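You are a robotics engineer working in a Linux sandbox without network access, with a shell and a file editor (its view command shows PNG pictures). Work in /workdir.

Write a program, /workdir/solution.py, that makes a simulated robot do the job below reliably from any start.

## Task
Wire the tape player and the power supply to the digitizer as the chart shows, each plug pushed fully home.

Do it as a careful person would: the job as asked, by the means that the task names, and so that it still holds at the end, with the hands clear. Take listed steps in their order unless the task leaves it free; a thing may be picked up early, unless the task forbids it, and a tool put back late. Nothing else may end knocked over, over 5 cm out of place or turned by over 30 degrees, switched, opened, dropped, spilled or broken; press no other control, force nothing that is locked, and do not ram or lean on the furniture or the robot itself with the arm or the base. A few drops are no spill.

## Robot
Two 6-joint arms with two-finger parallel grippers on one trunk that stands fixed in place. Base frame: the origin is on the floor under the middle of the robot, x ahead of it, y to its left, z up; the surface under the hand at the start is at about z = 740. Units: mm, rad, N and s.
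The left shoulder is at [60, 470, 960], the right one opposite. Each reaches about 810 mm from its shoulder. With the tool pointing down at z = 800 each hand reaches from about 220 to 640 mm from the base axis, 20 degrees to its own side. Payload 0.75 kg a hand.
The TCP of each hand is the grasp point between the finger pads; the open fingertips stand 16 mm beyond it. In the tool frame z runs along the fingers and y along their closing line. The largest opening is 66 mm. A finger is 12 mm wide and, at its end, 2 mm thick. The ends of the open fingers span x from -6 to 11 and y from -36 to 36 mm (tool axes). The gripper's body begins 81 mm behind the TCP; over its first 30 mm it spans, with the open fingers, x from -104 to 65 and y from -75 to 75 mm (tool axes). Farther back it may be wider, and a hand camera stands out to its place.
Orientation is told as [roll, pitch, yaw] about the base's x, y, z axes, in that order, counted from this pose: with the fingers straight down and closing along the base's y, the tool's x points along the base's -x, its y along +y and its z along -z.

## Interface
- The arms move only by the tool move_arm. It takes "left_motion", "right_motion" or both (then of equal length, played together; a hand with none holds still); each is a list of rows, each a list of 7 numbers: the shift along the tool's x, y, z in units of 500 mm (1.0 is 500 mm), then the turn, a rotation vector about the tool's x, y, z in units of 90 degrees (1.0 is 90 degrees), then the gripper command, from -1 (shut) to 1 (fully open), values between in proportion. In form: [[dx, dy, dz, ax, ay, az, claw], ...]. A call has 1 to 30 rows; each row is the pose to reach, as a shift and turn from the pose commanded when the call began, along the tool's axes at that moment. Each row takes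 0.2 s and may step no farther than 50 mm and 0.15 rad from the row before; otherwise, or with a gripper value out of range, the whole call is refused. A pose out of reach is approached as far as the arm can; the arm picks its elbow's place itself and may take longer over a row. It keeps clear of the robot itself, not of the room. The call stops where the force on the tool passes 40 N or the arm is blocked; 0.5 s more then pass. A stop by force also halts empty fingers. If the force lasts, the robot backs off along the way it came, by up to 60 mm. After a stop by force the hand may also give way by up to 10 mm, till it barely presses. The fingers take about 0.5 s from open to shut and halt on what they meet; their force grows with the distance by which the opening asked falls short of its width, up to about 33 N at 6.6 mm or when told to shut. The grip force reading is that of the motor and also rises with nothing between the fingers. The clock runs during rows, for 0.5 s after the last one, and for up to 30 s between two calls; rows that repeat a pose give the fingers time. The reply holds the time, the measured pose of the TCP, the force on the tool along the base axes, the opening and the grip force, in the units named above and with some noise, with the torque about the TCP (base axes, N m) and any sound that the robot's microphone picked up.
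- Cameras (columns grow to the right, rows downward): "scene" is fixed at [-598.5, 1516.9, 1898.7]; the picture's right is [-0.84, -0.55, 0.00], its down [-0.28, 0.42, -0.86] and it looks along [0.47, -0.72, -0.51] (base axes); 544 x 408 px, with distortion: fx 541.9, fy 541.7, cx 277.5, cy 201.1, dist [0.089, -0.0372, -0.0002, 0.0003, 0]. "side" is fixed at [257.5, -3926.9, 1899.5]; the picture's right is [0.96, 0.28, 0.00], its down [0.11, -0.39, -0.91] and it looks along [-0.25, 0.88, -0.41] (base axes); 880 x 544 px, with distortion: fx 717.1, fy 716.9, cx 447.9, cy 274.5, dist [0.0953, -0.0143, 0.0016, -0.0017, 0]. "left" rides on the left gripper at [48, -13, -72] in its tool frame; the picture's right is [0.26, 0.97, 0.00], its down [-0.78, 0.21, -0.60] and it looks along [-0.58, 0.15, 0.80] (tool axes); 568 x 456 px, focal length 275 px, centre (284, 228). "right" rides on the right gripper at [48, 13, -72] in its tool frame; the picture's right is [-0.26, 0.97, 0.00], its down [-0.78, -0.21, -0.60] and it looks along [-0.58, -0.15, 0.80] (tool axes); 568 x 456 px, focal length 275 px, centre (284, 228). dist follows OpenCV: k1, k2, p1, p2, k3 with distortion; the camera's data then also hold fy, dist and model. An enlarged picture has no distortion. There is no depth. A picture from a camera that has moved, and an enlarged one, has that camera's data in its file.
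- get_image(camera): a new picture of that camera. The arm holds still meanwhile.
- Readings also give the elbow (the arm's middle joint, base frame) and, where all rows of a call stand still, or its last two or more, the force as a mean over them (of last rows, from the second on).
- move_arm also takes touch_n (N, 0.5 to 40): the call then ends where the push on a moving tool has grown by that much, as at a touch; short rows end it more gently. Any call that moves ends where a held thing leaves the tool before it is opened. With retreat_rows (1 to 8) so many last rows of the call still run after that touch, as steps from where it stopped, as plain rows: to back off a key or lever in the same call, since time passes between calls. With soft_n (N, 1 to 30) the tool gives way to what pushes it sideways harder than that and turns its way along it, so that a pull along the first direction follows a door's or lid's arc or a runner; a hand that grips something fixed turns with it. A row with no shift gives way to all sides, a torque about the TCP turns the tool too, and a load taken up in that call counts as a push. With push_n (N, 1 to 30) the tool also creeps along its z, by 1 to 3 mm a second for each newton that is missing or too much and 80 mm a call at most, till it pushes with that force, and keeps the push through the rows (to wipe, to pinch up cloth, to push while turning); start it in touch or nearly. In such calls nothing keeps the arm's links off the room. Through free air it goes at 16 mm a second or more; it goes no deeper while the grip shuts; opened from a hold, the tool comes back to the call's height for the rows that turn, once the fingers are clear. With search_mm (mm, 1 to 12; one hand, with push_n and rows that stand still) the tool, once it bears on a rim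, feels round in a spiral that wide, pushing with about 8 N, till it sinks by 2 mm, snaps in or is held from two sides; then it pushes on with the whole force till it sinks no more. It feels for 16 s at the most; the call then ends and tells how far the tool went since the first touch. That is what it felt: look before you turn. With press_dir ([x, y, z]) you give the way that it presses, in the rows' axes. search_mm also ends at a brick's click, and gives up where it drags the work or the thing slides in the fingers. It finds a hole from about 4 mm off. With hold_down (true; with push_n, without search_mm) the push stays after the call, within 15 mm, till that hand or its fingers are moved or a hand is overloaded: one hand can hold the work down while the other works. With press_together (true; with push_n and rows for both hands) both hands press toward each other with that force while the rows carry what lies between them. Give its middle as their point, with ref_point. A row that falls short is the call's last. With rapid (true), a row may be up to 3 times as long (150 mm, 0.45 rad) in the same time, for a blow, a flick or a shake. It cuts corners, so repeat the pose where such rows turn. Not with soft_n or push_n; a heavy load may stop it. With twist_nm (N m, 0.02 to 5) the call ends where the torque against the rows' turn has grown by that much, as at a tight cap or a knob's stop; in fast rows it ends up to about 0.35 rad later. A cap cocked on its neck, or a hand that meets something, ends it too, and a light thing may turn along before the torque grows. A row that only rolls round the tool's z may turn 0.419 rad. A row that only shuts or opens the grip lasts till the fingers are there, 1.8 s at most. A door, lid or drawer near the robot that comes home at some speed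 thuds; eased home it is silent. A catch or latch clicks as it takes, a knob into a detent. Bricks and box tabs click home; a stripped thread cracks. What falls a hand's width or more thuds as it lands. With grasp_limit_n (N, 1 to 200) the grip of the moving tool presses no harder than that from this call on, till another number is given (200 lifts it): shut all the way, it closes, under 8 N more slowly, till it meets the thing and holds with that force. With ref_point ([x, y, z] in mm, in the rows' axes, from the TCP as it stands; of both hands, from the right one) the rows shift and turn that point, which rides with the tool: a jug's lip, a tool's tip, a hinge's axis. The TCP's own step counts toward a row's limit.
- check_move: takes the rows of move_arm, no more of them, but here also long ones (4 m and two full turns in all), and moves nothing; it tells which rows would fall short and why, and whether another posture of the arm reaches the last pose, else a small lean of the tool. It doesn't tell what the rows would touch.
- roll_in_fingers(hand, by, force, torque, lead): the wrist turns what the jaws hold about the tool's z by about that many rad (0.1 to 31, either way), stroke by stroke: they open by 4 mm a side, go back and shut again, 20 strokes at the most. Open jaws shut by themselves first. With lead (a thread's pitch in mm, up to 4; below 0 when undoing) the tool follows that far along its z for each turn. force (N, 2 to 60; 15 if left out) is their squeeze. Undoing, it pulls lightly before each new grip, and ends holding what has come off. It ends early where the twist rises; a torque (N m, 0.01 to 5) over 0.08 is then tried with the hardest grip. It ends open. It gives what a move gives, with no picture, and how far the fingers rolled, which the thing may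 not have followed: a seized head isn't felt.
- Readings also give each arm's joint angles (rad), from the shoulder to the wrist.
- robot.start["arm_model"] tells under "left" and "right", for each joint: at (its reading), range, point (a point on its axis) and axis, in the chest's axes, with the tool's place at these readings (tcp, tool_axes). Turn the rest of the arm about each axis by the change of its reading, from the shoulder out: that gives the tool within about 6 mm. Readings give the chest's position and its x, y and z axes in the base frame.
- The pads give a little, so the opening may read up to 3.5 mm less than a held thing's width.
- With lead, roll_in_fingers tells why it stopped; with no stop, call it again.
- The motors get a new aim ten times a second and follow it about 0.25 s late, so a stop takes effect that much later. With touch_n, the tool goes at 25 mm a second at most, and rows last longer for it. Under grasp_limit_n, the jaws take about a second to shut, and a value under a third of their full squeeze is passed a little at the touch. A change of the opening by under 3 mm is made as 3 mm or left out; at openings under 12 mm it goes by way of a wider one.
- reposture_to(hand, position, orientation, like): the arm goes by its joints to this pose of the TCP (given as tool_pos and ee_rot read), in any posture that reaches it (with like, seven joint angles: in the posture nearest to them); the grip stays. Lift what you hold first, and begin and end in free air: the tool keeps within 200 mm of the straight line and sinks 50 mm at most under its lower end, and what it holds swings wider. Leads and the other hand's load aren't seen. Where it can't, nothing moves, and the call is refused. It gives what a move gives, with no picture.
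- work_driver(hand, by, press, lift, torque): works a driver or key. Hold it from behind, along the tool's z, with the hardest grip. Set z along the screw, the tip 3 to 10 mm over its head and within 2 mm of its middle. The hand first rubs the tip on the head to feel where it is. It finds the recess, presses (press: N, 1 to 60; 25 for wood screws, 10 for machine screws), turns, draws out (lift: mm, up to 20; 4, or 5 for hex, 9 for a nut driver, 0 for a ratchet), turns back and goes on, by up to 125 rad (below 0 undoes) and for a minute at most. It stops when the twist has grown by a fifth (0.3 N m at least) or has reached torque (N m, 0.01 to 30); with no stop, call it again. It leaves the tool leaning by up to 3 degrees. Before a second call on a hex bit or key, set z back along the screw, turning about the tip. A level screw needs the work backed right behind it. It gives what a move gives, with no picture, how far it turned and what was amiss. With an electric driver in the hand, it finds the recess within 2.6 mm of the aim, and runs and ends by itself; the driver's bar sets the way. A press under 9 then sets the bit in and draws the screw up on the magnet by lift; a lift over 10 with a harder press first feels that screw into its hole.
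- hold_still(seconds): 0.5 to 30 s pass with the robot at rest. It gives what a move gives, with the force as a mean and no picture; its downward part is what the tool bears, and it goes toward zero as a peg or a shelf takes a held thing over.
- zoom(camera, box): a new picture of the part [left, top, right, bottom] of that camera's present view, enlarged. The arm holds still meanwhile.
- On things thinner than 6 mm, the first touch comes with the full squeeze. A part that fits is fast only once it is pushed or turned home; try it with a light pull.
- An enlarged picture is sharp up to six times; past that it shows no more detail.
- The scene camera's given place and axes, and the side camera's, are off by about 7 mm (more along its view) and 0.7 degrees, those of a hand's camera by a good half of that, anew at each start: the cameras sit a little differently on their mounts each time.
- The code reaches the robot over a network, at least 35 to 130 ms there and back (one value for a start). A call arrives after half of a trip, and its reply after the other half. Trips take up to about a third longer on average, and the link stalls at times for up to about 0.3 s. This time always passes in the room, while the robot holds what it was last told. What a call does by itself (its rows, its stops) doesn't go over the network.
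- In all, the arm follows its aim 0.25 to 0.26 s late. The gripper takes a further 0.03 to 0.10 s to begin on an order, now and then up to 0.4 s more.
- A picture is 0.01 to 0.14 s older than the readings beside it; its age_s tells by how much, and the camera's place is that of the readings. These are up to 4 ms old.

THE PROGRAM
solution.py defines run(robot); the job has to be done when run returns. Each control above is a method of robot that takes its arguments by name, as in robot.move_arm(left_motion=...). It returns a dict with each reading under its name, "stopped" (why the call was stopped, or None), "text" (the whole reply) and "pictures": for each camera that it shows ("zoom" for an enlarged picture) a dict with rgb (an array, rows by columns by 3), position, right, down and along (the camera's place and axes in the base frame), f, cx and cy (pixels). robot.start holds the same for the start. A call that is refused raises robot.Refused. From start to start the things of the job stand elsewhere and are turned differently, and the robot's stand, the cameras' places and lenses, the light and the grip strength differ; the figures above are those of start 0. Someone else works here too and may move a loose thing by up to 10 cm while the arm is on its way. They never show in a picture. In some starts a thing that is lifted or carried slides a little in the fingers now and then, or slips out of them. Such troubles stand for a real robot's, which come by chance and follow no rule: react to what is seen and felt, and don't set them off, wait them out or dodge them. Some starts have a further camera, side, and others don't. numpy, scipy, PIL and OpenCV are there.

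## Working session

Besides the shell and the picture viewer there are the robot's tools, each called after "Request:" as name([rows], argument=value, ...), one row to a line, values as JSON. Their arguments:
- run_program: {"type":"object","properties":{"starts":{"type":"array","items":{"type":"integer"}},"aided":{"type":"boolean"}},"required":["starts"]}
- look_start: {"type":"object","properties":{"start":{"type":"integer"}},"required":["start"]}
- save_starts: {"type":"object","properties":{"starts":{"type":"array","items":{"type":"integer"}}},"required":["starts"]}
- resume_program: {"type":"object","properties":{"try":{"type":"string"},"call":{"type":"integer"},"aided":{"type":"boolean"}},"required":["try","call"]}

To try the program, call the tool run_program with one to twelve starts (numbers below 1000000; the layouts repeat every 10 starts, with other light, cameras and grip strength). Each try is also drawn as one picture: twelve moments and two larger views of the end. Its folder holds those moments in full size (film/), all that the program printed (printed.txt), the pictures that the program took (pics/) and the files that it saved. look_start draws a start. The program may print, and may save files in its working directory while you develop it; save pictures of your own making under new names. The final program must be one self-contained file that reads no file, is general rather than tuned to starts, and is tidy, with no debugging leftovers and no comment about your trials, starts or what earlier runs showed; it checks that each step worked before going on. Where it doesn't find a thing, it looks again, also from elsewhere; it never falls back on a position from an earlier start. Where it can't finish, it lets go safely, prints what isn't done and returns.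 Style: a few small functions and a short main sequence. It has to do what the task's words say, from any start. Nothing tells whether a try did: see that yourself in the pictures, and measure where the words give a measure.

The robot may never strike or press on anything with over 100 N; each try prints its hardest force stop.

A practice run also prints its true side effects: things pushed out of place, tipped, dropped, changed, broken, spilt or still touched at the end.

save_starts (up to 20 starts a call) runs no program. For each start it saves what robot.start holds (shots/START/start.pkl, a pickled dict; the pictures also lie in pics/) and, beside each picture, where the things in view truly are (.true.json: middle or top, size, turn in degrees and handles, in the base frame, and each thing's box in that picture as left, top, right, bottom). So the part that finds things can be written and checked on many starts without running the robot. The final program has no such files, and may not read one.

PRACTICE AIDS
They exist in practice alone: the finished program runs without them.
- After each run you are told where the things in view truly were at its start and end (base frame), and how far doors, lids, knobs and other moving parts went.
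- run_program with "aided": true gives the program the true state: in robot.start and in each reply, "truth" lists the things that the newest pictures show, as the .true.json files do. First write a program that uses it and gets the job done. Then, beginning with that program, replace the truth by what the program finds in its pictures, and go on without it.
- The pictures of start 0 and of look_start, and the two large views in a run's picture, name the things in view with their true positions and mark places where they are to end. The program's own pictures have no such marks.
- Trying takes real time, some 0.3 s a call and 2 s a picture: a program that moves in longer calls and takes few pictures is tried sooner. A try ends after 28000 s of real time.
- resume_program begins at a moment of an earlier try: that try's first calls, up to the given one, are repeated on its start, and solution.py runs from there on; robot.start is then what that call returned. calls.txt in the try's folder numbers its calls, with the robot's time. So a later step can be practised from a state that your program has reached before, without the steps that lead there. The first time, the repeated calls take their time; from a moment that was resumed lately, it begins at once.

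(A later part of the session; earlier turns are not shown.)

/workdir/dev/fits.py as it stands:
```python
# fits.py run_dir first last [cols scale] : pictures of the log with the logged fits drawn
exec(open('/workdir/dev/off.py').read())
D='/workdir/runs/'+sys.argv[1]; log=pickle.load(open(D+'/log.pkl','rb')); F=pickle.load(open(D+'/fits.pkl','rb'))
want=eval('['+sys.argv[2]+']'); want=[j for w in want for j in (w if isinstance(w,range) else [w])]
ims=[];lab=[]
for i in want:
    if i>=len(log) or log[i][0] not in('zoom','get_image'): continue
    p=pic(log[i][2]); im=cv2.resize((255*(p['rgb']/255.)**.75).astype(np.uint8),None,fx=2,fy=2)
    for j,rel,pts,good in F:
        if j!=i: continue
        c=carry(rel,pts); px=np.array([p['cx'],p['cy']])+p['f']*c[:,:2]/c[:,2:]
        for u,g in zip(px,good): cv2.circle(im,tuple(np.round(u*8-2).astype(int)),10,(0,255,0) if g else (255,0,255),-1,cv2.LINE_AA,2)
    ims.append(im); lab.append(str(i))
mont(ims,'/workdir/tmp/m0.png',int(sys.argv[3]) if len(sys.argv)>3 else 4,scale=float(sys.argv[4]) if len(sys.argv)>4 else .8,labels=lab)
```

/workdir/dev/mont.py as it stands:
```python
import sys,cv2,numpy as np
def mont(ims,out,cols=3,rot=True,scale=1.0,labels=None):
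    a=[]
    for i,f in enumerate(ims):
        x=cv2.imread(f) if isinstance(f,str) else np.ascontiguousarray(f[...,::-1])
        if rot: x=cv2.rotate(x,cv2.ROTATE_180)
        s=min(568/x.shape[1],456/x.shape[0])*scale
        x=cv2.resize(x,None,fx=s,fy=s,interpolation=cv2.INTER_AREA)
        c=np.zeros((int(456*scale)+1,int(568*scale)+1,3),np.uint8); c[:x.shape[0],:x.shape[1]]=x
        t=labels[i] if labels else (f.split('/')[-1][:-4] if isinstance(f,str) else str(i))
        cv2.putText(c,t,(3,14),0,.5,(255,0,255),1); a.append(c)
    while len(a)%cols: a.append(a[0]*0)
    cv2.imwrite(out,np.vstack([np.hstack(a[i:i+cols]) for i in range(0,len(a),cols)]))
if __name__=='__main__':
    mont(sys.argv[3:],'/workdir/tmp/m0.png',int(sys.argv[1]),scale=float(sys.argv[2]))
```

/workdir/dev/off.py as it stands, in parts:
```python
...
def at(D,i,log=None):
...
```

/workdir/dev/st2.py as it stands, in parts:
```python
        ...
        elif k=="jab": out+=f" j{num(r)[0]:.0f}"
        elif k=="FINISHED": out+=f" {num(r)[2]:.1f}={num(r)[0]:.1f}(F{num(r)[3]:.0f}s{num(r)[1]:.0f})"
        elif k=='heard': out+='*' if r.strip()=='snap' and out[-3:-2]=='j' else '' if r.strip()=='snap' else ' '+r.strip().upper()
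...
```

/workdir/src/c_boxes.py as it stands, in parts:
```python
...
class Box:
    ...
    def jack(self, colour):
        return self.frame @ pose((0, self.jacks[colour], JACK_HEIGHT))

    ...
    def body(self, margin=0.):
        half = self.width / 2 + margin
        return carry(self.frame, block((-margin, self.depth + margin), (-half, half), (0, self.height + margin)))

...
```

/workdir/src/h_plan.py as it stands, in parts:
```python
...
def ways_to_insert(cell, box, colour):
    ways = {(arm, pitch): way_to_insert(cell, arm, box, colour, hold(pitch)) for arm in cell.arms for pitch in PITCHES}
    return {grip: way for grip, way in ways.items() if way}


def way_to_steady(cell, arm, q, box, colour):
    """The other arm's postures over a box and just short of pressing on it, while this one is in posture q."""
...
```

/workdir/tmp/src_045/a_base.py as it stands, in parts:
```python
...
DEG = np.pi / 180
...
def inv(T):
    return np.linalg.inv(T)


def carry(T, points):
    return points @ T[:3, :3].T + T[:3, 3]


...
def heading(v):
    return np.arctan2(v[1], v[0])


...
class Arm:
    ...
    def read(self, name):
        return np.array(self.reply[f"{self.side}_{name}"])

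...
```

```bash
cd /workdir; cat src/a_base.py; sed -n 1,110p src/c_boxes.py
```

```text
"""Wire the tape player and the power supply to the digitizer as the chart shows.

The arms first calibrate their joints and cameras on the boxes. Each plug is then found,
gripped, measured in the fingers, lined up with its jack by eye, pushed home and checked.
Lengths are in mm, angles in rad, and poses are 4 x 4 matrices in the base frame.
"""
import collections
import contextlib
import itertools

import cv2
import numpy as np
from scipy.spatial.distance import cdist
from scipy.spatial.transform import Rotation

DEG = np.pi / 180
UP = np.array([0., 0., 1.])


class Trouble(Exception):
    """A step did not work and has to be done over."""


class OutOfReach(Trouble):
    """No arm gets there."""


class Lost(Trouble):
    """A box is not where it was."""

    def __init__(self, box):
        super().__init__(f"the {box.name} is not where it was")
        self.box = box


# ---------------------------------------------------------------- poses

def pose(position=(0, 0, 0), turn=(0, 0, 0)):
    """The pose with this position and rotation vector."""
    T = np.eye(4)
    T[:3, :3], T[:3, 3] = cv2.Rodrigues(np.array(turn, float))[0], position
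    return T


def pose_of_axes(position, axes):
    return pose(position, Rotation.from_matrix(np.transpose(axes)).as_rotvec())


def inv(T):
    return np.linalg.inv(T)


def carry(T, points):
    return points @ T[:3, :3].T + T[:3, 3]


def twist(T):
    """Position and rotation vector of a pose, as six numbers."""
    return np.r_[T[:3, 3], Rotation.from_matrix(T[:3, :3]).as_rotvec()]


def moved(T, step):
    """The pose after a shift and turn along its own axes."""
    return T @ pose(step[:3], step[3:])


def adjoint(T):
    """Maps small steps along the axes of T to the frame that T is given in."""
    R = T[:3, :3]
    return np.block([[R, np.cross(T[:3, 3], R.T).T], [0 * R, R]])


def level(position, yaw):
    """An upright frame whose x axis has this heading."""
    return pose(position, UP * yaw)


def heading(v):
    return np.arctan2(v[1], v[0])


def wrap(angle):
    return (angle + np.pi) % (2 * np.pi) - np.pi


def unit(v):
    return v / np.maximum(np.linalg.norm(v, axis=-1, keepdims=True), 1e-9)


def hand(position, yaw, pitch=0., roll=0.):
    """A tool pose: fingers down, leaning by pitch toward the heading yaw."""
    return level(position, yaw) @ pose(turn=(roll, 0, 0)) @ pose(turn=(0, np.pi - pitch, 0))


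def raised(T, dz):
    return pose(UP * dz) @ T


def spread(mm, degrees):
    """Standard deviations for the six numbers of a twist."""
    return np.r_[np.ones(3) * mm, np.ones(3) * degrees * DEG]


# ---------------------------------------------------------------- arms

JOINTS = [0, 1, 3, 4, 5, 6]
OPENING, HAND_LENGTH, ARM_LENGTH = 66., 199.7, 604.
PICTURE, FOCAL_LENGTH = np.array([568, 456]), 275.
ARM_PLAY = np.r_[np.array([1, 1, 1, 1.5, 1.5, 2.5]) * DEG, spread((2.5, 2.5, 6), .4)]
STILL = np.array([.5, .5, .7, 1.2, 1.2, 2.5]) / 1000
STIFFNESS = np.array([150, 265, 310, 53, 190, 50]) * 1000


class Arm:
    """One arm with its calibration: the tilt of its stand, joint offsets and the camera's mount."""

    def __init__(self, robot, side):
        start, model = robot.start, robot.start["arm_model"][side]
        chest = np.array(start["chest position"])
        self.robot, self.side, self.reply = robot, side, start
        self.home = np.array(model["at"])[JOINTS]
        self.limits = np.array(model["range"])[JOINTS]
        self.points = np.array(model["point"])[JOINTS] + chest
        self.axes = unit(np.array(model["axis"])[JOINTS])
        self.home_tool = pose_of_axes(model["tcp"] + chest, model["tool_axes"])
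        self.shoulder = self.points[1]
        self.stand, self.offset, self.sag = np.eye(4), np.zeros(6), np.zeros(6)
        self.aim = self.joint_readings()
        self.given_mount = inv(self.tool_reading()) @ camera_reading(start["pictures"][side])
        self.mount = self.given_mount
        self.opening, self.heard, self.astray = OPENING, "", False

    def chain(self, q):
        """Tool pose, a point on each joint's axis, and the Jacobian in the tool's axes."""
        T, points, axes = self.stand, [], []
        for point, axis, angle in zip(self.points, self.axes, q - self.home):
            points.append(carry(T, point))
            axes.append(T[:3, :3] @ axis)
            joint = pose(turn=axis * angle)
            joint[:3, 3] = point - joint[:3, :3] @ point
            T = T @ joint
        T = T @ self.home_tool
        points, axes, R = np.array(points), np.array(axes), T[:3, :3]
        return T, points, np.hstack([np.cross(axes, T[:3, 3] - points) @ R, axes @ R]).T

    def tool_at(self, q):
        return self.chain(q)[0]

    def solve(self, target, q=None):
        """Joint angles for a tool pose, with the elbow up; None if it is out of reach."""
        if q is None:
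            azimuth = heading(target[:3, 3] - HAND_LENGTH * target[:3, 2] - self.shoulder)
            here = heading(self.home_tool[:3, 3] - self.shoulder)
            roll = wrap(heading(np.cross(target[:3, 1], UP)) - azimuth)
            q = np.array([self.home[0] + self.axes[0, 2] * wrap(azimuth - here), .4, 1.5, 0, 1.1,
                          roll * np.sign(self.axes[5, 2])])
        if np.linalg.norm(target[:3, 3] - HAND_LENGTH * target[:3, 2] - carry(self.stand, self.shoulder)) > ARM_LENGTH:
            return None
        scale = np.array([1, 1, 1, 200, 200, 200])
        for _ in range(40):
            T, _, J = self.chain(q)
            error, J = twist(inv(T) @ target) * scale, J * scale[:, None]
            if np.abs(error).max() < .01:
                return q
            step = np.linalg.solve(J.T @ J + 4 * np.eye(6), J.T @ error)
            q = q + step * min(1, .4 / np.abs(step).max())
        return None

    def read(self, name):
        return np.array(self.reply[f"{self.side}_{name}"])

    def tool_reading(self):
        turn = Rotation.from_euler("xyz", self.read("ee_rot")).as_rotvec()
        return self.stand @ pose(self.read("tool_pos"), turn) @ pose(turn=(0, np.pi, 0))

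    def joint_readings(self):
        """The joint readings, freed of their rounding by the finer reading of the tool."""
        rounded = self.read("joint angles")[JOINTS]
        T, _, J = self.chain(rounded)
        J = J / spread(.1, .05)[:, None]
        error = twist(inv(T) @ self.tool_reading()) / spread(.1, .05)
        return rounded + np.linalg.solve(J.T @ J + np.eye(6) / .0005 ** 2, J.T @ error)

    def joints(self):
        return self.joint_readings() + self.offset

    def tool(self):
        return self.tool_at(self.joints())

    def call(self, control, aim, **arguments):
        """Use a control that sends the joints to this aim, and keep its reply and what was heard."""
        try:
            self.reply = control(**arguments)
        except self.robot.Refused as refusal:
            raise Trouble(refusal) from None
        self.heard += self.reply.get("heard", "")
        self.aim, self.astray = aim, self.astray or "out of reach" in self.reply["text"]
        if self.reply["stopped"]:
            self.aim, self.astray = self.joint_readings(), True
            raise Trouble(self.reply["stopped"])

    def rows_between(self, a, b, stride):
        """The step between two near postures, as a share of what one row may take."""
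        step = twist(inv(self.tool_at(a)) @ self.tool_at(b)).reshape(2, 3)
        return max(np.linalg.norm(step, axis=1) / (stride, .135))

    def send(self, path):
        """Command these joint angles, a row each, or more where the step is too long for one."""
        units = np.r_[[500] * 3, [np.pi / 2] * 3]
        path = [q for a, b in zip([self.aim + self.offset, *path], path)
                for q in np.linspace(a, b, int(self.rows_between(a, b, 43)) + 2)[1:]]
        for i in range(0, len(path), 30):
            start, aims = inv(self.tool_at(self.aim)), np.array(path[i:i + 30]) - self.offset
            rows = [[*twist(start @ self.tool_at(q)) / units, 2 * self.opening / OPENING - 1] for q in aims]
            self.call(self.robot.move_arm, aims[-1], **{f"{self.side}_motion": np.array(rows).tolist()})

    def follow(self, postures, stride=40.):
        """Command a smooth way through these joint angles, at most stride mm a row."""
        corners = np.array([self.aim + self.offset, *postures])
        fine = np.vstack([corners[:1]] + [np.linspace(a, b, 9)[1:] for a, b in zip(corners, corners[1:])])
        length = np.cumsum([0] + [self.rows_between(a, b, stride) + 1e-6 for a, b in zip(fine, fine[1:])])
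        times = np.linspace(0, 1, int(1.5 * length[-1]) + 2)[1:]
        way = np.r_[3 * times ** 2 - 2 * times ** 3, 1, 1] * length[-1]
        self.send(np.transpose([np.interp(way, length, angles) for angles in fine.T]))

    def friction(self, q):
        """Middle and half width of the band by which the command can lead the joints at rest."""
        joints = self.chain(q)[1]
        reach = np.linalg.norm((joints[4] - joints[1])[:2])
        return (self.sag + np.array([0, 8 - .069 * reach, -6, 0, 0, 0]) / 1000,
                np.array([2.3, 7 + .028 * reach, 4.5, 2, 2.7, 2.2]) / 1000)

    def move(self, postures, stride):
        """Go through these joint angles, leading by what friction takes."""
        before, path = self.joints(), []
        for a, b in zip([before, *postures], postures):
            way = np.where(np.abs(b - a) > STILL, np.sign(b - a), 0)
            middle, band = self.friction(b)
            path += [a + middle + way * band, b + middle + way * band]
        self.follow(path, stride)
        self.sag = np.clip(self.sag + .4 * np.abs(way) * np.clip(b - self.joints(), -.008, .008), -.015, .015)

    def posture(self, target, near):
        q = self.solve(target, near)
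        if q is None:
            raise OutOfReach(f"the {self.side} arm can't reach")
        return q

    def glide(self, target, stride=15.):
        """Move the tool to a pose along a straight line."""
        start, postures = self.tool(), [self.joints()]
        step = twist(inv(start) @ target)
        for part in np.linspace(0, 1, int(np.linalg.norm(step / spread(25, 15))) + 2)[1:]:
            postures.append(self.posture(moved(start, step * part), postures[-1]))
        self.move(postures[1:], stride)

    def jacobian(self, point):
        """How a point of the tool moves, and the tool turns, with each joint; in the base's axes."""
        T, _, J = self.chain(self.joints())
        return adjoint(pose(carry(T, np.zeros(3)) - carry(T, point))) @ np.kron(np.eye(2), T[:3, :3]) @ J

    def stiffness(self, way, point):
        """The force, in N a mm, with which a point of the tool resists along this way."""
        return 1 / ((way @ self.jacobian(point)[:3]) ** 2 / STIFFNESS).sum()

    def lead(self, shift, force, point, turn=(0, 0, 0)):
        """The command for a small shift and turn of a point of the tool, against friction and against a force there."""
        q, J = self.joints(), self.jacobian(point)
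        change, (middle, band) = np.linalg.solve(J, np.r_[shift, turn]), self.friction(q)
        edge = np.clip(change / np.linalg.norm(shift) / .0005, -1, 1)
        return q + middle + edge * band + change + force @ J[:3] / STIFFNESS

    def settle(self, target, points, tolerance, tries=6):
        """Bring the tool to a pose, till these points of it are within the tolerance; gives what is left."""
        def miss():
            return np.linalg.norm((carry(self.tool(), points) - carry(target, points)) / tolerance, axis=-1).max()
        for _ in range(tries):
            if miss() < 1 or self.astray:
                break
            self.glide(target, stride=10)
        return miss()

    def grip(self, opening):
        """Set the fingers with the arm at rest; gives the width that they stop at."""
        self.opening = opening
        self.send([self.aim + self.offset] * 5)
        return float(self.read("grip_width"))

    def reposture(self, q):
        """Let the robot find its own way to these joint angles."""
        T = inv(self.stand) @ self.tool_at(q - self.offset)
        turn = Rotation.from_matrix((T @ pose(turn=(0, np.pi, 0)))[:3, :3]).as_euler("xyz")
        self.call(self.robot.reposture_to, q - self.offset, hand=self.side, position=T[:3, 3].tolist(),
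                  orientation=turn.tolist(), like=np.insert(q - self.offset, 2, 0).tolist())
        self.astray = False

    def look(self, box=None):
        """A picture from the hand's camera, enlarged if a box is given."""
        if box is None:
            picture = self.robot.get_image(camera=self.side)["pictures"][self.side]
        else:
            picture = self.robot.zoom(camera=self.side, box=[int(v) for v in box])["pictures"]["zoom"]
        return View(self, picture)

    def look_at(self, point, zoom):
        """A picture enlarged so many times round a point."""
        x, y, z = carry(inv(self.tool() @ self.mount), point)
        half = PICTURE / zoom / 2
        middle = np.clip(PICTURE / 2 + FOCAL_LENGTH * np.array([x, y]) / max(z, 1), half, PICTURE - half)
        return self.look((*(middle - half), *(middle + half)))


def camera_reading(picture):
    return pose_of_axes(picture["position"], [picture[k] for k in ("right", "down", "along")])


# ---------------------------------------------------------------- the boxes

TABLE, JACK_HEIGHT, JACK_RADIUS, PLUG_RADIUS, FEET = 740., 45., 9.2, 6.5, 4.6


def segment(a, b, normals, slack, spacing=6.):
    """Rows of point, direction, the normals of the faces on both sides, and slack."""
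    a, b = np.array(a, float), np.array(b, float)
    n = max(2, int(np.linalg.norm(b - a) / spacing))
    return [np.r_[a + (b - a) * (i + .5) / n, unit(b - a), normals[0], normals[1], slack] for i in range(n)]


def block(xs, ys, zs, spacing=np.inf):
    """Points that fill a cuboid, or only its corners."""
    spans = (np.unique(np.linspace(a, b, int((b - a) / spacing) + 2)) for a, b in (xs, ys, zs))
    return np.array(list(itertools.product(*spans)))


class Box:
    """A device. Its frame lies on the table under the middle of its front, x pointing into it."""

    def __init__(self, name, size, jacks, panel=None):
        self.name, self.jacks, self.frame, self.filled, self.shoved = name, jacks, None, set(), 0.
        self.width, self.depth, self.height = size
        self.light = self.width < 300
        front, top, left = (-1, 0, 0), (0, 0, 1), (0, 1, 0)
        x0, x1, y, z = .9, self.depth - .9, self.width / 2 - .7, self.height - .9
        rows = segment((x0, -y, z), (x0, y, z), (front, top), .7, 4)
        rows += segment((x1, -y, z), (x1, y, z), (top, top), .7)
        rows += segment((x0, -y, FEET), (x0, y, FEET), (front, front), 1., 6)
        for s in (-1, 1):
            side = np.multiply(left, s)
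            rows += segment((x0, s * y, z), (x1, s * y, z), (side, top), .7)
            rows += segment((x0, s * y, FEET), (x0, s * y, z), (side, front), .7, 4)
        if panel:
            normal, corners = panel
            for a, b in zip(corners, np.roll(corners, 1, axis=0)):
                rows += segment(a + .08 * (b - a), b - .08 * (b - a), (normal, normal), .2, 5)
        for y, a in itertools.product(jacks.values(), np.arange(32) * np.pi / 16):
            rim = (-.15, y + JACK_RADIUS * np.cos(a), JACK_HEIGHT + JACK_RADIUS * np.sin(a))
            rows.append(np.r_[rim, 0, -np.sin(a), np.cos(a), front, front, .12])
        self.edges = np.array(rows)
        self.paint = (("red", block((0, 0), np.add((-4, 4), jacks["red"]), (41, 49))) if "red" in jacks
                      else ("blue", block((10, 130), (-45, 45), (self.height,) * 2, 50)))

    def outline(self, eye):
        rays = unit(eye - self.edges[:, :3])
        facing = np.maximum((rays * self.edges[:, 6:9]).sum(axis=1), (rays * self.edges[:, 9:12]).sum(axis=1))
        edges = self.edges[facing > .15]
        return edges[:, :3], edges[:, 3:6], edges[:, 12]

    def jack(self, colour):
        return self.frame @ pose((0, self.jacks[colour], JACK_HEIGHT))

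    def gives_way(self, colour):
        """Whether the box may slide before a plug snaps into this jack: it is small, or pushed far off its middle."""
        return self.light and (self.width < 150 or abs(self.jacks[colour]) > 50)

    def fit_jack(self, view, colour, guess, play):
        """The fit of the whole box, told as the pose of one jack."""
        origin = np.array([0, self.jacks[colour], JACK_HEIGHT])

        def outline(eye):
            points, tangents, slack = self.outline(eye + origin)
            return points - origin, tangents, slack
        return Fit(view, outline, guess, play, view.f / 45)

    def place_by_jack(self, colour, jack):
        self.frame = upright(jack @ pose((0, -self.jacks[colour], -JACK_HEIGHT)), self.frame[2, 3])

    def body(self, margin=0.):
        half = self.width / 2 + margin
        return carry(self.frame, block((-margin, self.depth + margin), (-half, half), (0, self.height + margin)))

    def plug_bodies(self, but=None):
        return [carry(self.jack(colour), block((-42, 0), (-7, 7), (-8, 7))) for colour in self.filled - {but}]

    def distance(self, points):
        """How far these points are outside the box, the plugs in it and the space under those."""
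        local, half = carry(inv(self.frame), points), np.array([self.depth, self.width, self.height]) / 2
        beyond = np.abs(local - half * (1, 0, 1)) - half
        gaps = [np.linalg.norm(np.maximum(beyond, 0), axis=-1) + np.minimum(beyond.max(axis=-1), 0)]
        for colour in self.filled:
            y = self.jacks[colour]
            nearest = np.clip(local, (-40, y, 0), (0, y, JACK_HEIGHT))
            gaps.append(np.linalg.norm(local - nearest, axis=-1) - PLUG_RADIUS)
        return np.min(gaps, axis=0)

    def painted(self, view, frame, shifts=np.zeros((1, 3))):
        """How much of the box's own colour shows where it should, for each shift of a frame."""
        paint = np.float32(tints(view.rgb)[self.paint[0]] > .1) - .4 * view.clear
        return sample(paint, view.project(carry(frame, self.paint[1])[:, None] + shifts)).mean(axis=0)

    def likely_frames(self, view):
        """The frames that suit a view best, up to 12 cm and 40 degrees from the present one."""
        dx, dy = (cv2.Sobel(view.lab, cv2.CV_32F, *order) / 4 for order in ((1, 0), (0, 1)))
        steep = np.array([np.linalg.norm(dx * np.cos(a) + dy * np.sin(a), axis=2) for a in np.arange(8) * np.pi / 8])
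        sharp, grow = np.float32((steep > 3) & (steep > .95 * steep.max(axis=0))), np.ones((int(view.f / 40) | 1,) * 2)
        edges = [(cv2.dilate(image, grow) - .4) * view.clear for image in sharp]
        shifts, found = block((-120, 120), (-120, 120), (0, 0), 6), []
        for turn in np.arange(-39, 40, 3) * DEG:
            frame = self.frame @ pose(turn=UP * turn)
            points, tangents, _ = (rows[::3] for rows in self.outline(carry(inv(frame), view.camera()[:3, 3])))
            along = view.project(carry(frame, points + tangents)) - view.project(carry(frame, points))
            bins = np.round(heading(along.T) * 8 / np.pi + 4).astype(int) % 8
            pixels = view.project(carry(frame, points)[:, None] + shifts)
            scores = 15 * self.painted(view, frame, shifts)
            scores += sum(sample(edges[k], pixels[bins == k]).sum(axis=0) for k in set(bins))
```

```bash
cd /workdir; cat > tmp/g1.py <<'E'
exec(open('/workdir/dev/off.py').read())
for D,i in (('runs/046_start202',215),('runs/046_start208',185),('runs/046_start204',395),('runs/046_start205',210),('runs/046_start203',200)):
    cell,_=at(D,i); L,R=cell.arms; b=cell.digitizer
    print(D,'frame',b.frame[:3,3],heading(b.frame[:3,0])/DEG,b.width,b.depth,b.height,b.jacks,b.filled,'sh',L.shoulder, 'lim',L.limits.T if i==215 else '')
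    print(' player in dig frame',carry(inv(b.frame),cell.player.body())[::2,:2].tolist())
    print(' supply in dig frame',carry(inv(b.frame),cell.supply.body())[::2,:2].tolist())
    print(' reach corner',np.linalg.norm(carry(b.frame,np.array([20,b.width/2-18,b.height]))-L.shoulder),'jack',np.linalg.norm(b.jack('yellow')[:3,3]-L.shoulder))
    b.filled-={'yellow'}
    w=ways_to_insert(cell,b,'yellow')
    for (a,p),way in w.items():
        print('  ',a.side,round(p/DEG),round(way.cost,1),round(way.roll/DEG),way.q, bool(way_to_steady(cell,a,way.q,b,'yellow')))
E
python3 tmp/g1.py; sed -n '/^\[19[0-9]\]/,/^\[24[0-9]\]/p' runs/046_start202/notes.txt | cut -c1-170 | head -70
```

```text
runs/046_start202 frame [ 424.65 -152.53  739.58] -39.602818982345354 240 140 75 {'yellow': 75, 'white': 30, 'red': -15, 'black': -80} {'black'} sh [ 60.1 469.8 960.1] lim [[-3.05 -1.82  0.03 -3.05 -1.83 -3.05]
 [ 3.05  1.22  3.11  3.05  2.2   3.05]]
 player in dig frame [[38.960378509435486, 147.6424280645802], [34.871972913066486, 507.61921195443006], [288.94425621072014, 150.48159861761422], [284.8558506143511, 510.45838250746397]]
 supply in dig frame [[8.348169037984974, -262.1664524400545], [12.541458182037331, -152.2464072883427], [148.2464083219818, -267.5033658961212], [152.4396974660342, -157.5833207444093]]
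 reach corner 727.2316446829074 jack 720.8041952806473
   left 24 2.0 -20 [0.87 1.11 0.7  0.32 0.86 0.1 ] True
   left 33 0.6 0 [ 0.99  1.04  0.85 -0.25  0.7   0.45] True
   left 42 1.1 10 [ 1.06  1.01  1.   -0.71  0.58  0.79] True
   left 50 16.3 30 [ 1.14  1.07  1.01 -1.23  0.72  1.05] True
   right 24 0.2 0 [ 0.92  0.93  1.03 -0.44  1.24  1.77] False
   right 33 0.2 0 [ 0.97  0.96  1.01 -0.6   1.29  1.87] False
   right 42 0.2 0 [ 1.02  1.01  0.99 -0.75  1.35  1.96] False
   right 16 0.4 0 [ 0.87  0.91  1.02 -0.3   1.22  1.66] False
   right 50 15.2 0 [ 1.06  1.07  0.95 -0.87  1.42  2.02] False
runs/046_start208 frame [ 452.79 -270.53  739.95] -51.034440590253055 240 140 75 {'yellow': 75, 'white': 30, 'red': -15, 'black': -80} {'black'} sh [ 59.9 469.9 959.8] lim 
 player in dig frame [[-33.31316699607714, 161.03993037898454], [-47.33055550715318, 520.7669280026403], [216.4972480203504, 170.77422795612074], [202.47985950927443, 530.5012255797765]]
 supply in dig frame [[22.457352775333447, -261.2087526492636], [9.378716295233062, -151.98902335175345], [161.4642809721645, -244.56321531095392], [148.385644492064, -135.34348601344385]]
 reach corner 857.1024738368361 jack 845.4425471232353
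   right 24 0.1 0 [ 0.7   0.76  1.36 -0.48  1.08  1.83] False
   right 33 0.1 0 [ 0.76  0.79  1.35 -0.64  1.14  1.96] False
   right 42 0.1 0 [ 0.81  0.84  1.33 -0.79  1.21  2.08] False
   right 16 0.3 0 [ 0.64  0.74  1.35 -0.32  1.06  1.69] False
   right 50 15.1 0 [ 0.85  0.89  1.31 -0.9   1.29  2.17] False
runs/046_start204 frame [ 417.34 -181.2   738.06] -36.42460715274449 240 140 75 {'yellow': 75, 'white': 30, 'red': -15, 'black': -80} {'black'} sh [ 60.2 469.9 959.9] lim 
 player in dig frame [[40.34800586829954, 148.51537154277662], [86.18209100457045, 505.5857240501238], [288.3135284428462, 116.68614575369948], [334.1476135791171, 473.7564982610467]]
 supply in dig frame [[-72.35942853554582, -264.7488907436791], [-29.032374509306464, -163.64119375968414], [56.32309489862968, -319.89241404980186], [99.65014892486886, -218.7847170658069]]
 reach corner 739.7193838666348 jack 735.9324894318506
   left 24 3.4 -38 [ 0.84  1.16  0.71  0.72  0.8  -0.05] True
   left 33 1.5 -10 [ 1.    1.09  0.76 -0.08  0.69  0.46] True
   left 42 1.0 0 [ 1.06  1.06  0.9  -0.54  0.57  0.79] True
   left 50 16.2 10 [ 1.12  1.06  0.97 -1.    0.57  1.12] True
   right 24 0.1 0 [ 0.9   0.81  1.27 -0.47  1.1   1.76] False
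   right 33 0.1 0 [ 0.96  0.84  1.27 -0.64  1.14  1.9 ] False
   right 42 0.1 0 [ 1.01  0.88  1.26 -0.79  1.21  2.02] False
   right 16 0.3 0 [ 0.85  0.8   1.26 -0.31  1.09  1.63] False
   right 50 15.1 0 [ 1.05  0.93  1.24 -0.91  1.28  2.11] False
runs/046_start205 frame [ 458.   -147.73  742.45] -47.87422308214185 240 140 75 {'yellow': 75, 'white': 30, 'red': -15, 'black': -80} {'black'} sh [ 59.9 470.1 960. ] lim 
 player in dig frame [[-59.9849576111352, 147.37113818212896], [-79.00363303334689, 506.86841214284294], [189.66592708380506, 160.5785516697759], [170.64725166159337, 520.0758256304898]]
 supply in dig frame [[47.92388873128249, -253.9170329097424], [73.3762658435017, -146.90219048432274], [184.12459727272562, -286.31096741620314], [209.57697438494472, -179.2961249907836]]
 reach corner 758.9626480748348 jack 746.8078494379375
   left 33 3.9 -10 [ 0.86  1.18  0.56  0.18  0.82 -0.01] True
   left 42 1.5 0 [ 0.91  1.05  0.88 -0.12  0.48  0.16] True
   left 50 17.2 30 [ 1.04  1.09  0.97 -1.21  0.53  0.88] True
   right 24 0.5 10 [ 0.86  0.94  1.01 -0.49  1.13  1.94] False
   right 33 0.6 10 [ 0.92  0.99  0.95 -0.64  1.22  2.04] False
   right 42 0.8 20 [ 0.97  0.97  1.09 -0.89  1.15  2.36] False
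   right 16 0.7 10 [ 0.81  0.9   1.04 -0.33  1.06  1.82] False
   right 50 15.9 20 [ 1.01  1.06  0.98 -0.98  1.29  2.4 ] False
runs/046_start203 frame [ 452.45 -119.02  743.93] -40.342953836168334 240 140 75 {'yellow': 75, 'white': 30, 'red': -15, 'black': -80} {'black'} sh [ 60.  469.9 960.1] lim 
 player in dig frame [[59.68088583085466, 147.64796604248198], [36.163424069155724, 506.8789905828006], [309.1468750949649, 163.97953671032855], [285.6294133332659, 523.2105612506472]]
 supply in dig frame [[-60.26288740713039, -246.18924004488653], [-35.284874107748124, -139.06268473941668], [76.08000116346756, -277.9794387895548], [101.05801446284977, -170.852883484085]]
 reach corner 720.451599818208 jack 711.7211233030849
   left 24 1.4 -10 [0.85 1.08 0.72 0.12 0.9  0.13] True
   left 33 0.6 0 [ 0.92  0.98  0.96 -0.21  0.64  0.35] True
   left 42 1.2 20 [ 1.03  0.99  1.05 -0.9   0.63  0.81] True
   left 50 16.5 30 [ 1.07  1.    1.15 -1.35  0.63  1.13] True
   right 24 0.6 10 [ 0.92  0.96  0.96 -0.49  1.12  1.85] False
   right 33 0.7 10 [ 0.97  1.01  0.91 -0.65  1.19  1.97] False
   right 42 0.8 20 [ 1.03  0.98  1.08 -0.91  1.1   2.31] False
   right 16 0.8 10 [ 0.87  0.94  0.97 -0.33  1.08  1.73] False
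   right 50 15.9 20 [ 1.06  1.06  0.98 -1.01  1.23  2.36] False
[191] saw black [(([ 249., -272.]), -104, '')]
[191] saw yellow [(([ 245., -210.]), -126, 'crowded')]
[192] saw black [(([ 249., -272.]), -104, '')]
[192] saw yellow [(([ 245., -210.]), -126, 'crowded')]
[192] STEP wire 10.31
[192] JOB yellow [ 245.3 -210.4 746. ] right 42.0 digitizer
[195] saw black [(([ 250., -271.]), -103, '')]
[195] saw yellow [(([ 246., -210.]), -127, 'crowded')]
[195] pick 32.01 0.0 0.0
[204] held 11.2 38 0.46 [ 1. -1.1 2.7 0.1 -13.4 -2.1]
[206] held 11.2 53 0.59 [ 0.7 -1.6 -4.4 -0.2 7.3 -3.3]
[207] find digitizer 156 0.7 0.6 [-0.2 0.9 0.4 -0. -0. -0.1]
[207] roll 0.0
[210] tip [-15.9 -1.3 -3.5] 48 0.86 [ 0.7 0.3 0.4 -0.5]
[213] tip [-3.1 -0.3 -0.5] 46 0.88 [-0.6 -0. 0.1 0.7]
[215] tip [ 3.9 -0.1 -0. ] 49 0.84 [-0.2 -0.1 -0.1 0. ]
[217] tip [ 5.4 0. -0.3] 53 0.91 [-0.5 -0.1 0.2 0.6]
[219] tip [ 5.5 -0.3 -0.2] 52 0.91 [ 0.3 0.2 -0.1 -0.3]
[223] tip [ 8.9 -0.2 -0. ] 56 0.95 [ 0. -0.1 0.3 0. ]
[226] tip [10.2 -0.1 -0.1] 50 0.81 [ 1.7 0.7 -0.6 -0.5]
[228] held 2.6 25 0.34 [ -2.1 0.5 7.2 -0. -26.1 0. ]
[228] push 8.0 1.0 24.18 False 
   F4.0 [ 0.  -0.3] d5.0 e[-0.1 -0.6] R5 SEEN [ 5.4  0.  -0.3] ang [-0.6 -1.2] box [-0.5 -0.1  0.6] 
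   F4.0 [-0.  -0.6] d6.1 e[0.3 0.7] R8 SEEN [ 5.5 -0.3 -0.2] ang [0.6 0.7] box [-0.1  0.1  0.3] 
   F4.0 [-0.  -0.5] d5.8 e[ 0.3 -0.5] R3 
   F6.0 [-0.  -0.8] d6.0 e[0.3 0.3] R5 
   F8.0 [-0.  -0.7] d9.3 e[ 0.2 -0.1] R9 SEEN [ 8.9 -0.2 -0. ] ang [0.3 0.9] box [-0.1  0.   0.3] 
   F8.0 [-0.  -0.5] d9.2 e[0.  0.5] R7 
   F9.0 [-0.  -0.3] d11.5 e[-0.6 -0.9] R9 SEEN [10.2 -0.1 -0.1] ang [ 0.8 -1.3] box [ 1.6  0.8 -0.2] 
   F8.0 [ 0.1 -2.8] d24.2 e[ 0.5 -4. ] R1
[230] held 2.6 19 0.26 [ -1.1 0.3 5.2 0. -19.4 -0. ]
[230] jab 20.0 [29.6 -1. 4.4] [-0.4 -0.1] 4.2
[232] held 2.6 12 0.17 [ -1.7 0.4 7.4 0. -26. -0. ]
[232] jab 24.0 [45.2 -2.7 8. ] [-0.3 0.2] 4.2
[234] held 2.3 9 0.13 [ 0.7 0.8 -0.1 0. 0.1 -0.9]
[234] jab 27.0 [61.3 -4.8 11.4] [-0.4 0.6] 4.2
[236] held 2.3 7 0.1 [ -0.4 0.1 3.8 -0. -12.9 0.2]
[241] gap: box unclear 10 0.07
```

```bash
cd /workdir; sed -i 's/elif k=="FINISHED": out+=/elif k=="FINISHED" and len(num(r))>3: out+=/' dev/st2.py; for r in 041 042 043 044 045; do python3 dev/st2.py $r 2>/dev/null | grep -E "^[0-9]*8:" | cut -c1-420; done; sed -n '/^\[18[0-9]\]/,/^\[27[0-9]\]/p' runs/046_start208/notes.txt | grep -E "^   F|push" | cut -c1-150 | head -60
```

```text
18: |91J ydR lay
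28: |93J ydR lay
38: |94J ydR POP lay
48: |91J ydR lay
58: |104J ydR lay
68: |88J ydR POP POP lay
78: |112J ydR lay
8: |91J ydR lay
88: |91J ydR lay
98: |81J ydR +F14s2 |138J bdR !lie |142J wdR +F14s0 |200J bdR +F13s2 |254J rdR +F13s0 |352J bsR +F12s0 |402J r_L lay |444J rtR +F16s-0 |508J wtR !lie |510J wtR +F14s-0 |631PULLy |713J ytR !lie !the yellow lead can't be dr |721J ytR !lie |728PULLy |751J ytR POP, POP -F4s0 |851J bdR lay !stopped in row 9 (right han |889J bdR lay !the black plug did not go i |937J bdR +F12s0 |987J bsR lay POP !the power supply is not wh
108: |91J ydR -F10s9 -F11s8 -F8s8 |192A ydR -F11s12 -F9s6 +F13s4 |277J bdR -F10s6 -F11s6 -F12s6 |396A bdR -F11s6 |432J wdR +F12s9 |527J rdR +F13s11
108: |91J ydR lay
18: |91J ydR lay
28: |102J ydR lay
48: |91J ydR lay
118: |98PULLb |146J bdR +F13s2 |200J ydR +F14s1 |259J wdR +F13s1 |324J rdR +F13s-0 |379J bsR +F14s0 |422J r_L lay |448J rtR lay !the red plug can't go into |470J rtR -F21s-0 |527J w_L lay |551J wtR +F14s0 |593J ytR +F15s-0 |643A wtR +F21s0
128: |104J bdR +F13s2 |158J ydR +F11s2 j15 j19 |208J wdR +F12s9 |277J rdR +F12s6 |343J bsR !lie |347J bsR +F12s0 |391J r_L lay |420J rtR +F18s-1 j15 j19 |476J w_L lay |499J wtR +F13s-1 j15 j19 |550J ytR !lie |552J ytR +F13s1 j15
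[214] push 13.0 1.0 9.46 False 
   F4.0 [0. 0.] d8.0 e[-0.  -0.2] R6 
   F6.0 [0. 0.] d8.1 e[-0.  -0.1] R10 
   F8.0 [0. 0.] d8.5 e[-0.1 -0.1] R10 
   F8.0 [0. 0.] d9.2 e[-0.3 -0.5] R11 SEEN [ 8.7 -1.1  0.3] ang [ 0.5 -0.9] box [ 0.4  1.5 -0.2] 
   F8.0 [ 0.  -0.2] d9.3 e[-0.1 -0.4] R10 
   F8.0 [ 0.  -0.3] d9.5 e[-0.4 -0.2] R11 SEEN [ 8.8 -1.   0.1] ang [-0.2 -1. ] box [ 0.9  1.6 -0.4] 
   F8.0 [ 0.  -0.6] d9.0 e[-0.2 -0.6] R11 
   F9.0 [ 0.  -0.8] d10.7 e[-0.2 -1.1] R11 SEEN [ 9.  -0.9  0.5] ang [ 0.9 -1.4] box [ 2.6  2.1 -0.8] 
   F8.0 [ 0.2 -3.3] d9.3 e[ 0.2 -0.8] R9 
   F9.0 [ 0.2 -3.3] d9.3 e[-0.1 -0.5] R12 
   F10.0 [ 0.2 -3.3] d9.3 e[-0.1 -0.4] R12 
   F11.0 [ 0.2 -3.3] d10.8 e[-0.4  0.6] R13 SEEN [ 9.6 -1.1  0.7] ang [0.5 2. ] box [ 3.9  2.6 -1.1] 
   F10.0 [ 0.2 -5.8] d9.8 e[0.1 1.5] R13 
   F11.0 [ 0.2 -5.8] d9.8 e[0.1 1.5] R14 
   F12.0 [ 0.2 -5.8] d9.9 e[-0.2  2. ] R14 
   F13.0 [ 0.2 -5.8] d13.4 e[-0.3  1.7] R13 SEEN [ 9.5 -0.1  0.4] ang [1.  2.5] box [ 7.7  2.1 -2. ]
[240] push 8.67 1.0 9.95 False 
   F4.0 [-0.4  0. ] d8.1 e[-0.2 -0. ] R5 
   F4.7 [-0.4  0. ] d8.1 e[ 0.  -0.1] R6 
   F6.7 [-0.4  0. ] d8.4 e[0.3 0. ] R7 
   F8.7 [-0.4  0. ] d8.7 e[ 0.3 -0.2] R11 SEEN [ 8.9 -1.   0.4] ang [ 0.  -0.2] box [-0.3 -0.3 -0.1] 
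   F8.7 [-0.4  0. ] d9.1 e[-0.1  0.1] R10 
   F9.7 [-0.4  0. ] d11.5 e[-0.3 -0.2] R11 SEEN [ 8.6 -1.1 -0.2] ang [ 1.5 -0.3] box [ 2.9  0.6 -0.8] 
   F8.7 [ 0.2 -2.5] d13.6 e[-0.8 -0.8] R9 SEEN [ 9.9 -0.3  0. ] ang [ 1.  -0.3] box [ 6.6  0.7 -1.6]
[268] push 11.0 1.0 8.82 False 
   F4.0 [-0.2  0. ] d8.2 e[-0.4 -0.1] R6 
   F6.0 [-0.3  0. ] d8.2 e[-0.1 -0.2] R8 
   F8.0 [-0.3  0. ] d8.5 e[-0.2 -0.2] R9 
   F9.0 [-0.3  0. ] d10.1 e[-0.4 -0.4] R11 SEEN [ 8.7 -0.1  0.1] ang [ 0.6 -1.3] box [ 1.   0.1 -0.5] 
   F9.0 [-0.2 -0.4] d12.5 e[-0.9 -1.2] R9 SEEN [ 8.6 -1.1  0.5] ang [ 0.9 -2.1] box [ 4.7  2.1 -1.4] 
   F8.0 [-0.1 -2.9] d8.8 e[-0.2 -1. ] R9 
   F9.0 [-0.1 -2.9] d8.9 e[-0.1 -0.9] R11 
   F10.0 [-0.1 -2.9] d8.8 e[-0.1 -0.8] R12 
   F11.0 [-0.1 -2.9] d12.5 e[-0.9 -0.7] R11 SEEN [ 8.8 -1.  -0. ] ang [ 1.1 -1.3] box [ 8.7  3.2 -2.2]
```

```bash
cd /workdir; ls -t tmp/*.py dev/*.py | head -30; grep -l "log.pkl" tmp/*.py dev/*.py | head -20; cat dev/show.sh; source dev/show.sh; python3 dev/fits.py 046_start202 "204,206,223,226,228,230" 3 1
```

```text
dev/st2.py
tmp/g1.py
tmp/ed4.py
tmp/t48.py
tmp/t47.py
tmp/t46.py
tmp/ed3.py
tmp/t45.py
tmp/t44.py
tmp/ed2.py
tmp/lim.py
tmp/ed1.py
tmp/t43.py
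tmp/t42.py
tmp/t41.py
dev/seat.py
tmp/t40.py
tmp/e30.py
tmp/p1.py
dev/nn.py
tmp/t34.py
tmp/t33.py
tmp/t32.py
tmp/t31.py
tmp/t30.py
tmp/e23.py
dev/st4.py
tmp/e22.py
tmp/e21.py
dev/hook.py
tmp/a1.py
tmp/cr.py
tmp/g.py
tmp/p14.py
tmp/t10.py
tmp/t11.py
tmp/t13.py
tmp/t15.py
tmp/t16.py
tmp/t17.py
tmp/t19.py
tmp/t20.py
tmp/t21.py
tmp/t23.py
tmp/t24.py
tmp/t26.py
tmp/t27.py
tmp/t28.py
tmp/t3.py
tmp/t30.py
show () 
{ 
    python3 - "$@" <<'EOF'
import sys,re
T=open(f'/workdir/runs/{sys.argv[1]}/notes.txt').read()
P=re.findall(r'\[\d+\] push.*(?:\n   .*)*',T)
for k in sys.argv[2:]: print(re.sub(r' +',' ',P[int(k)]))
EOF

}
```

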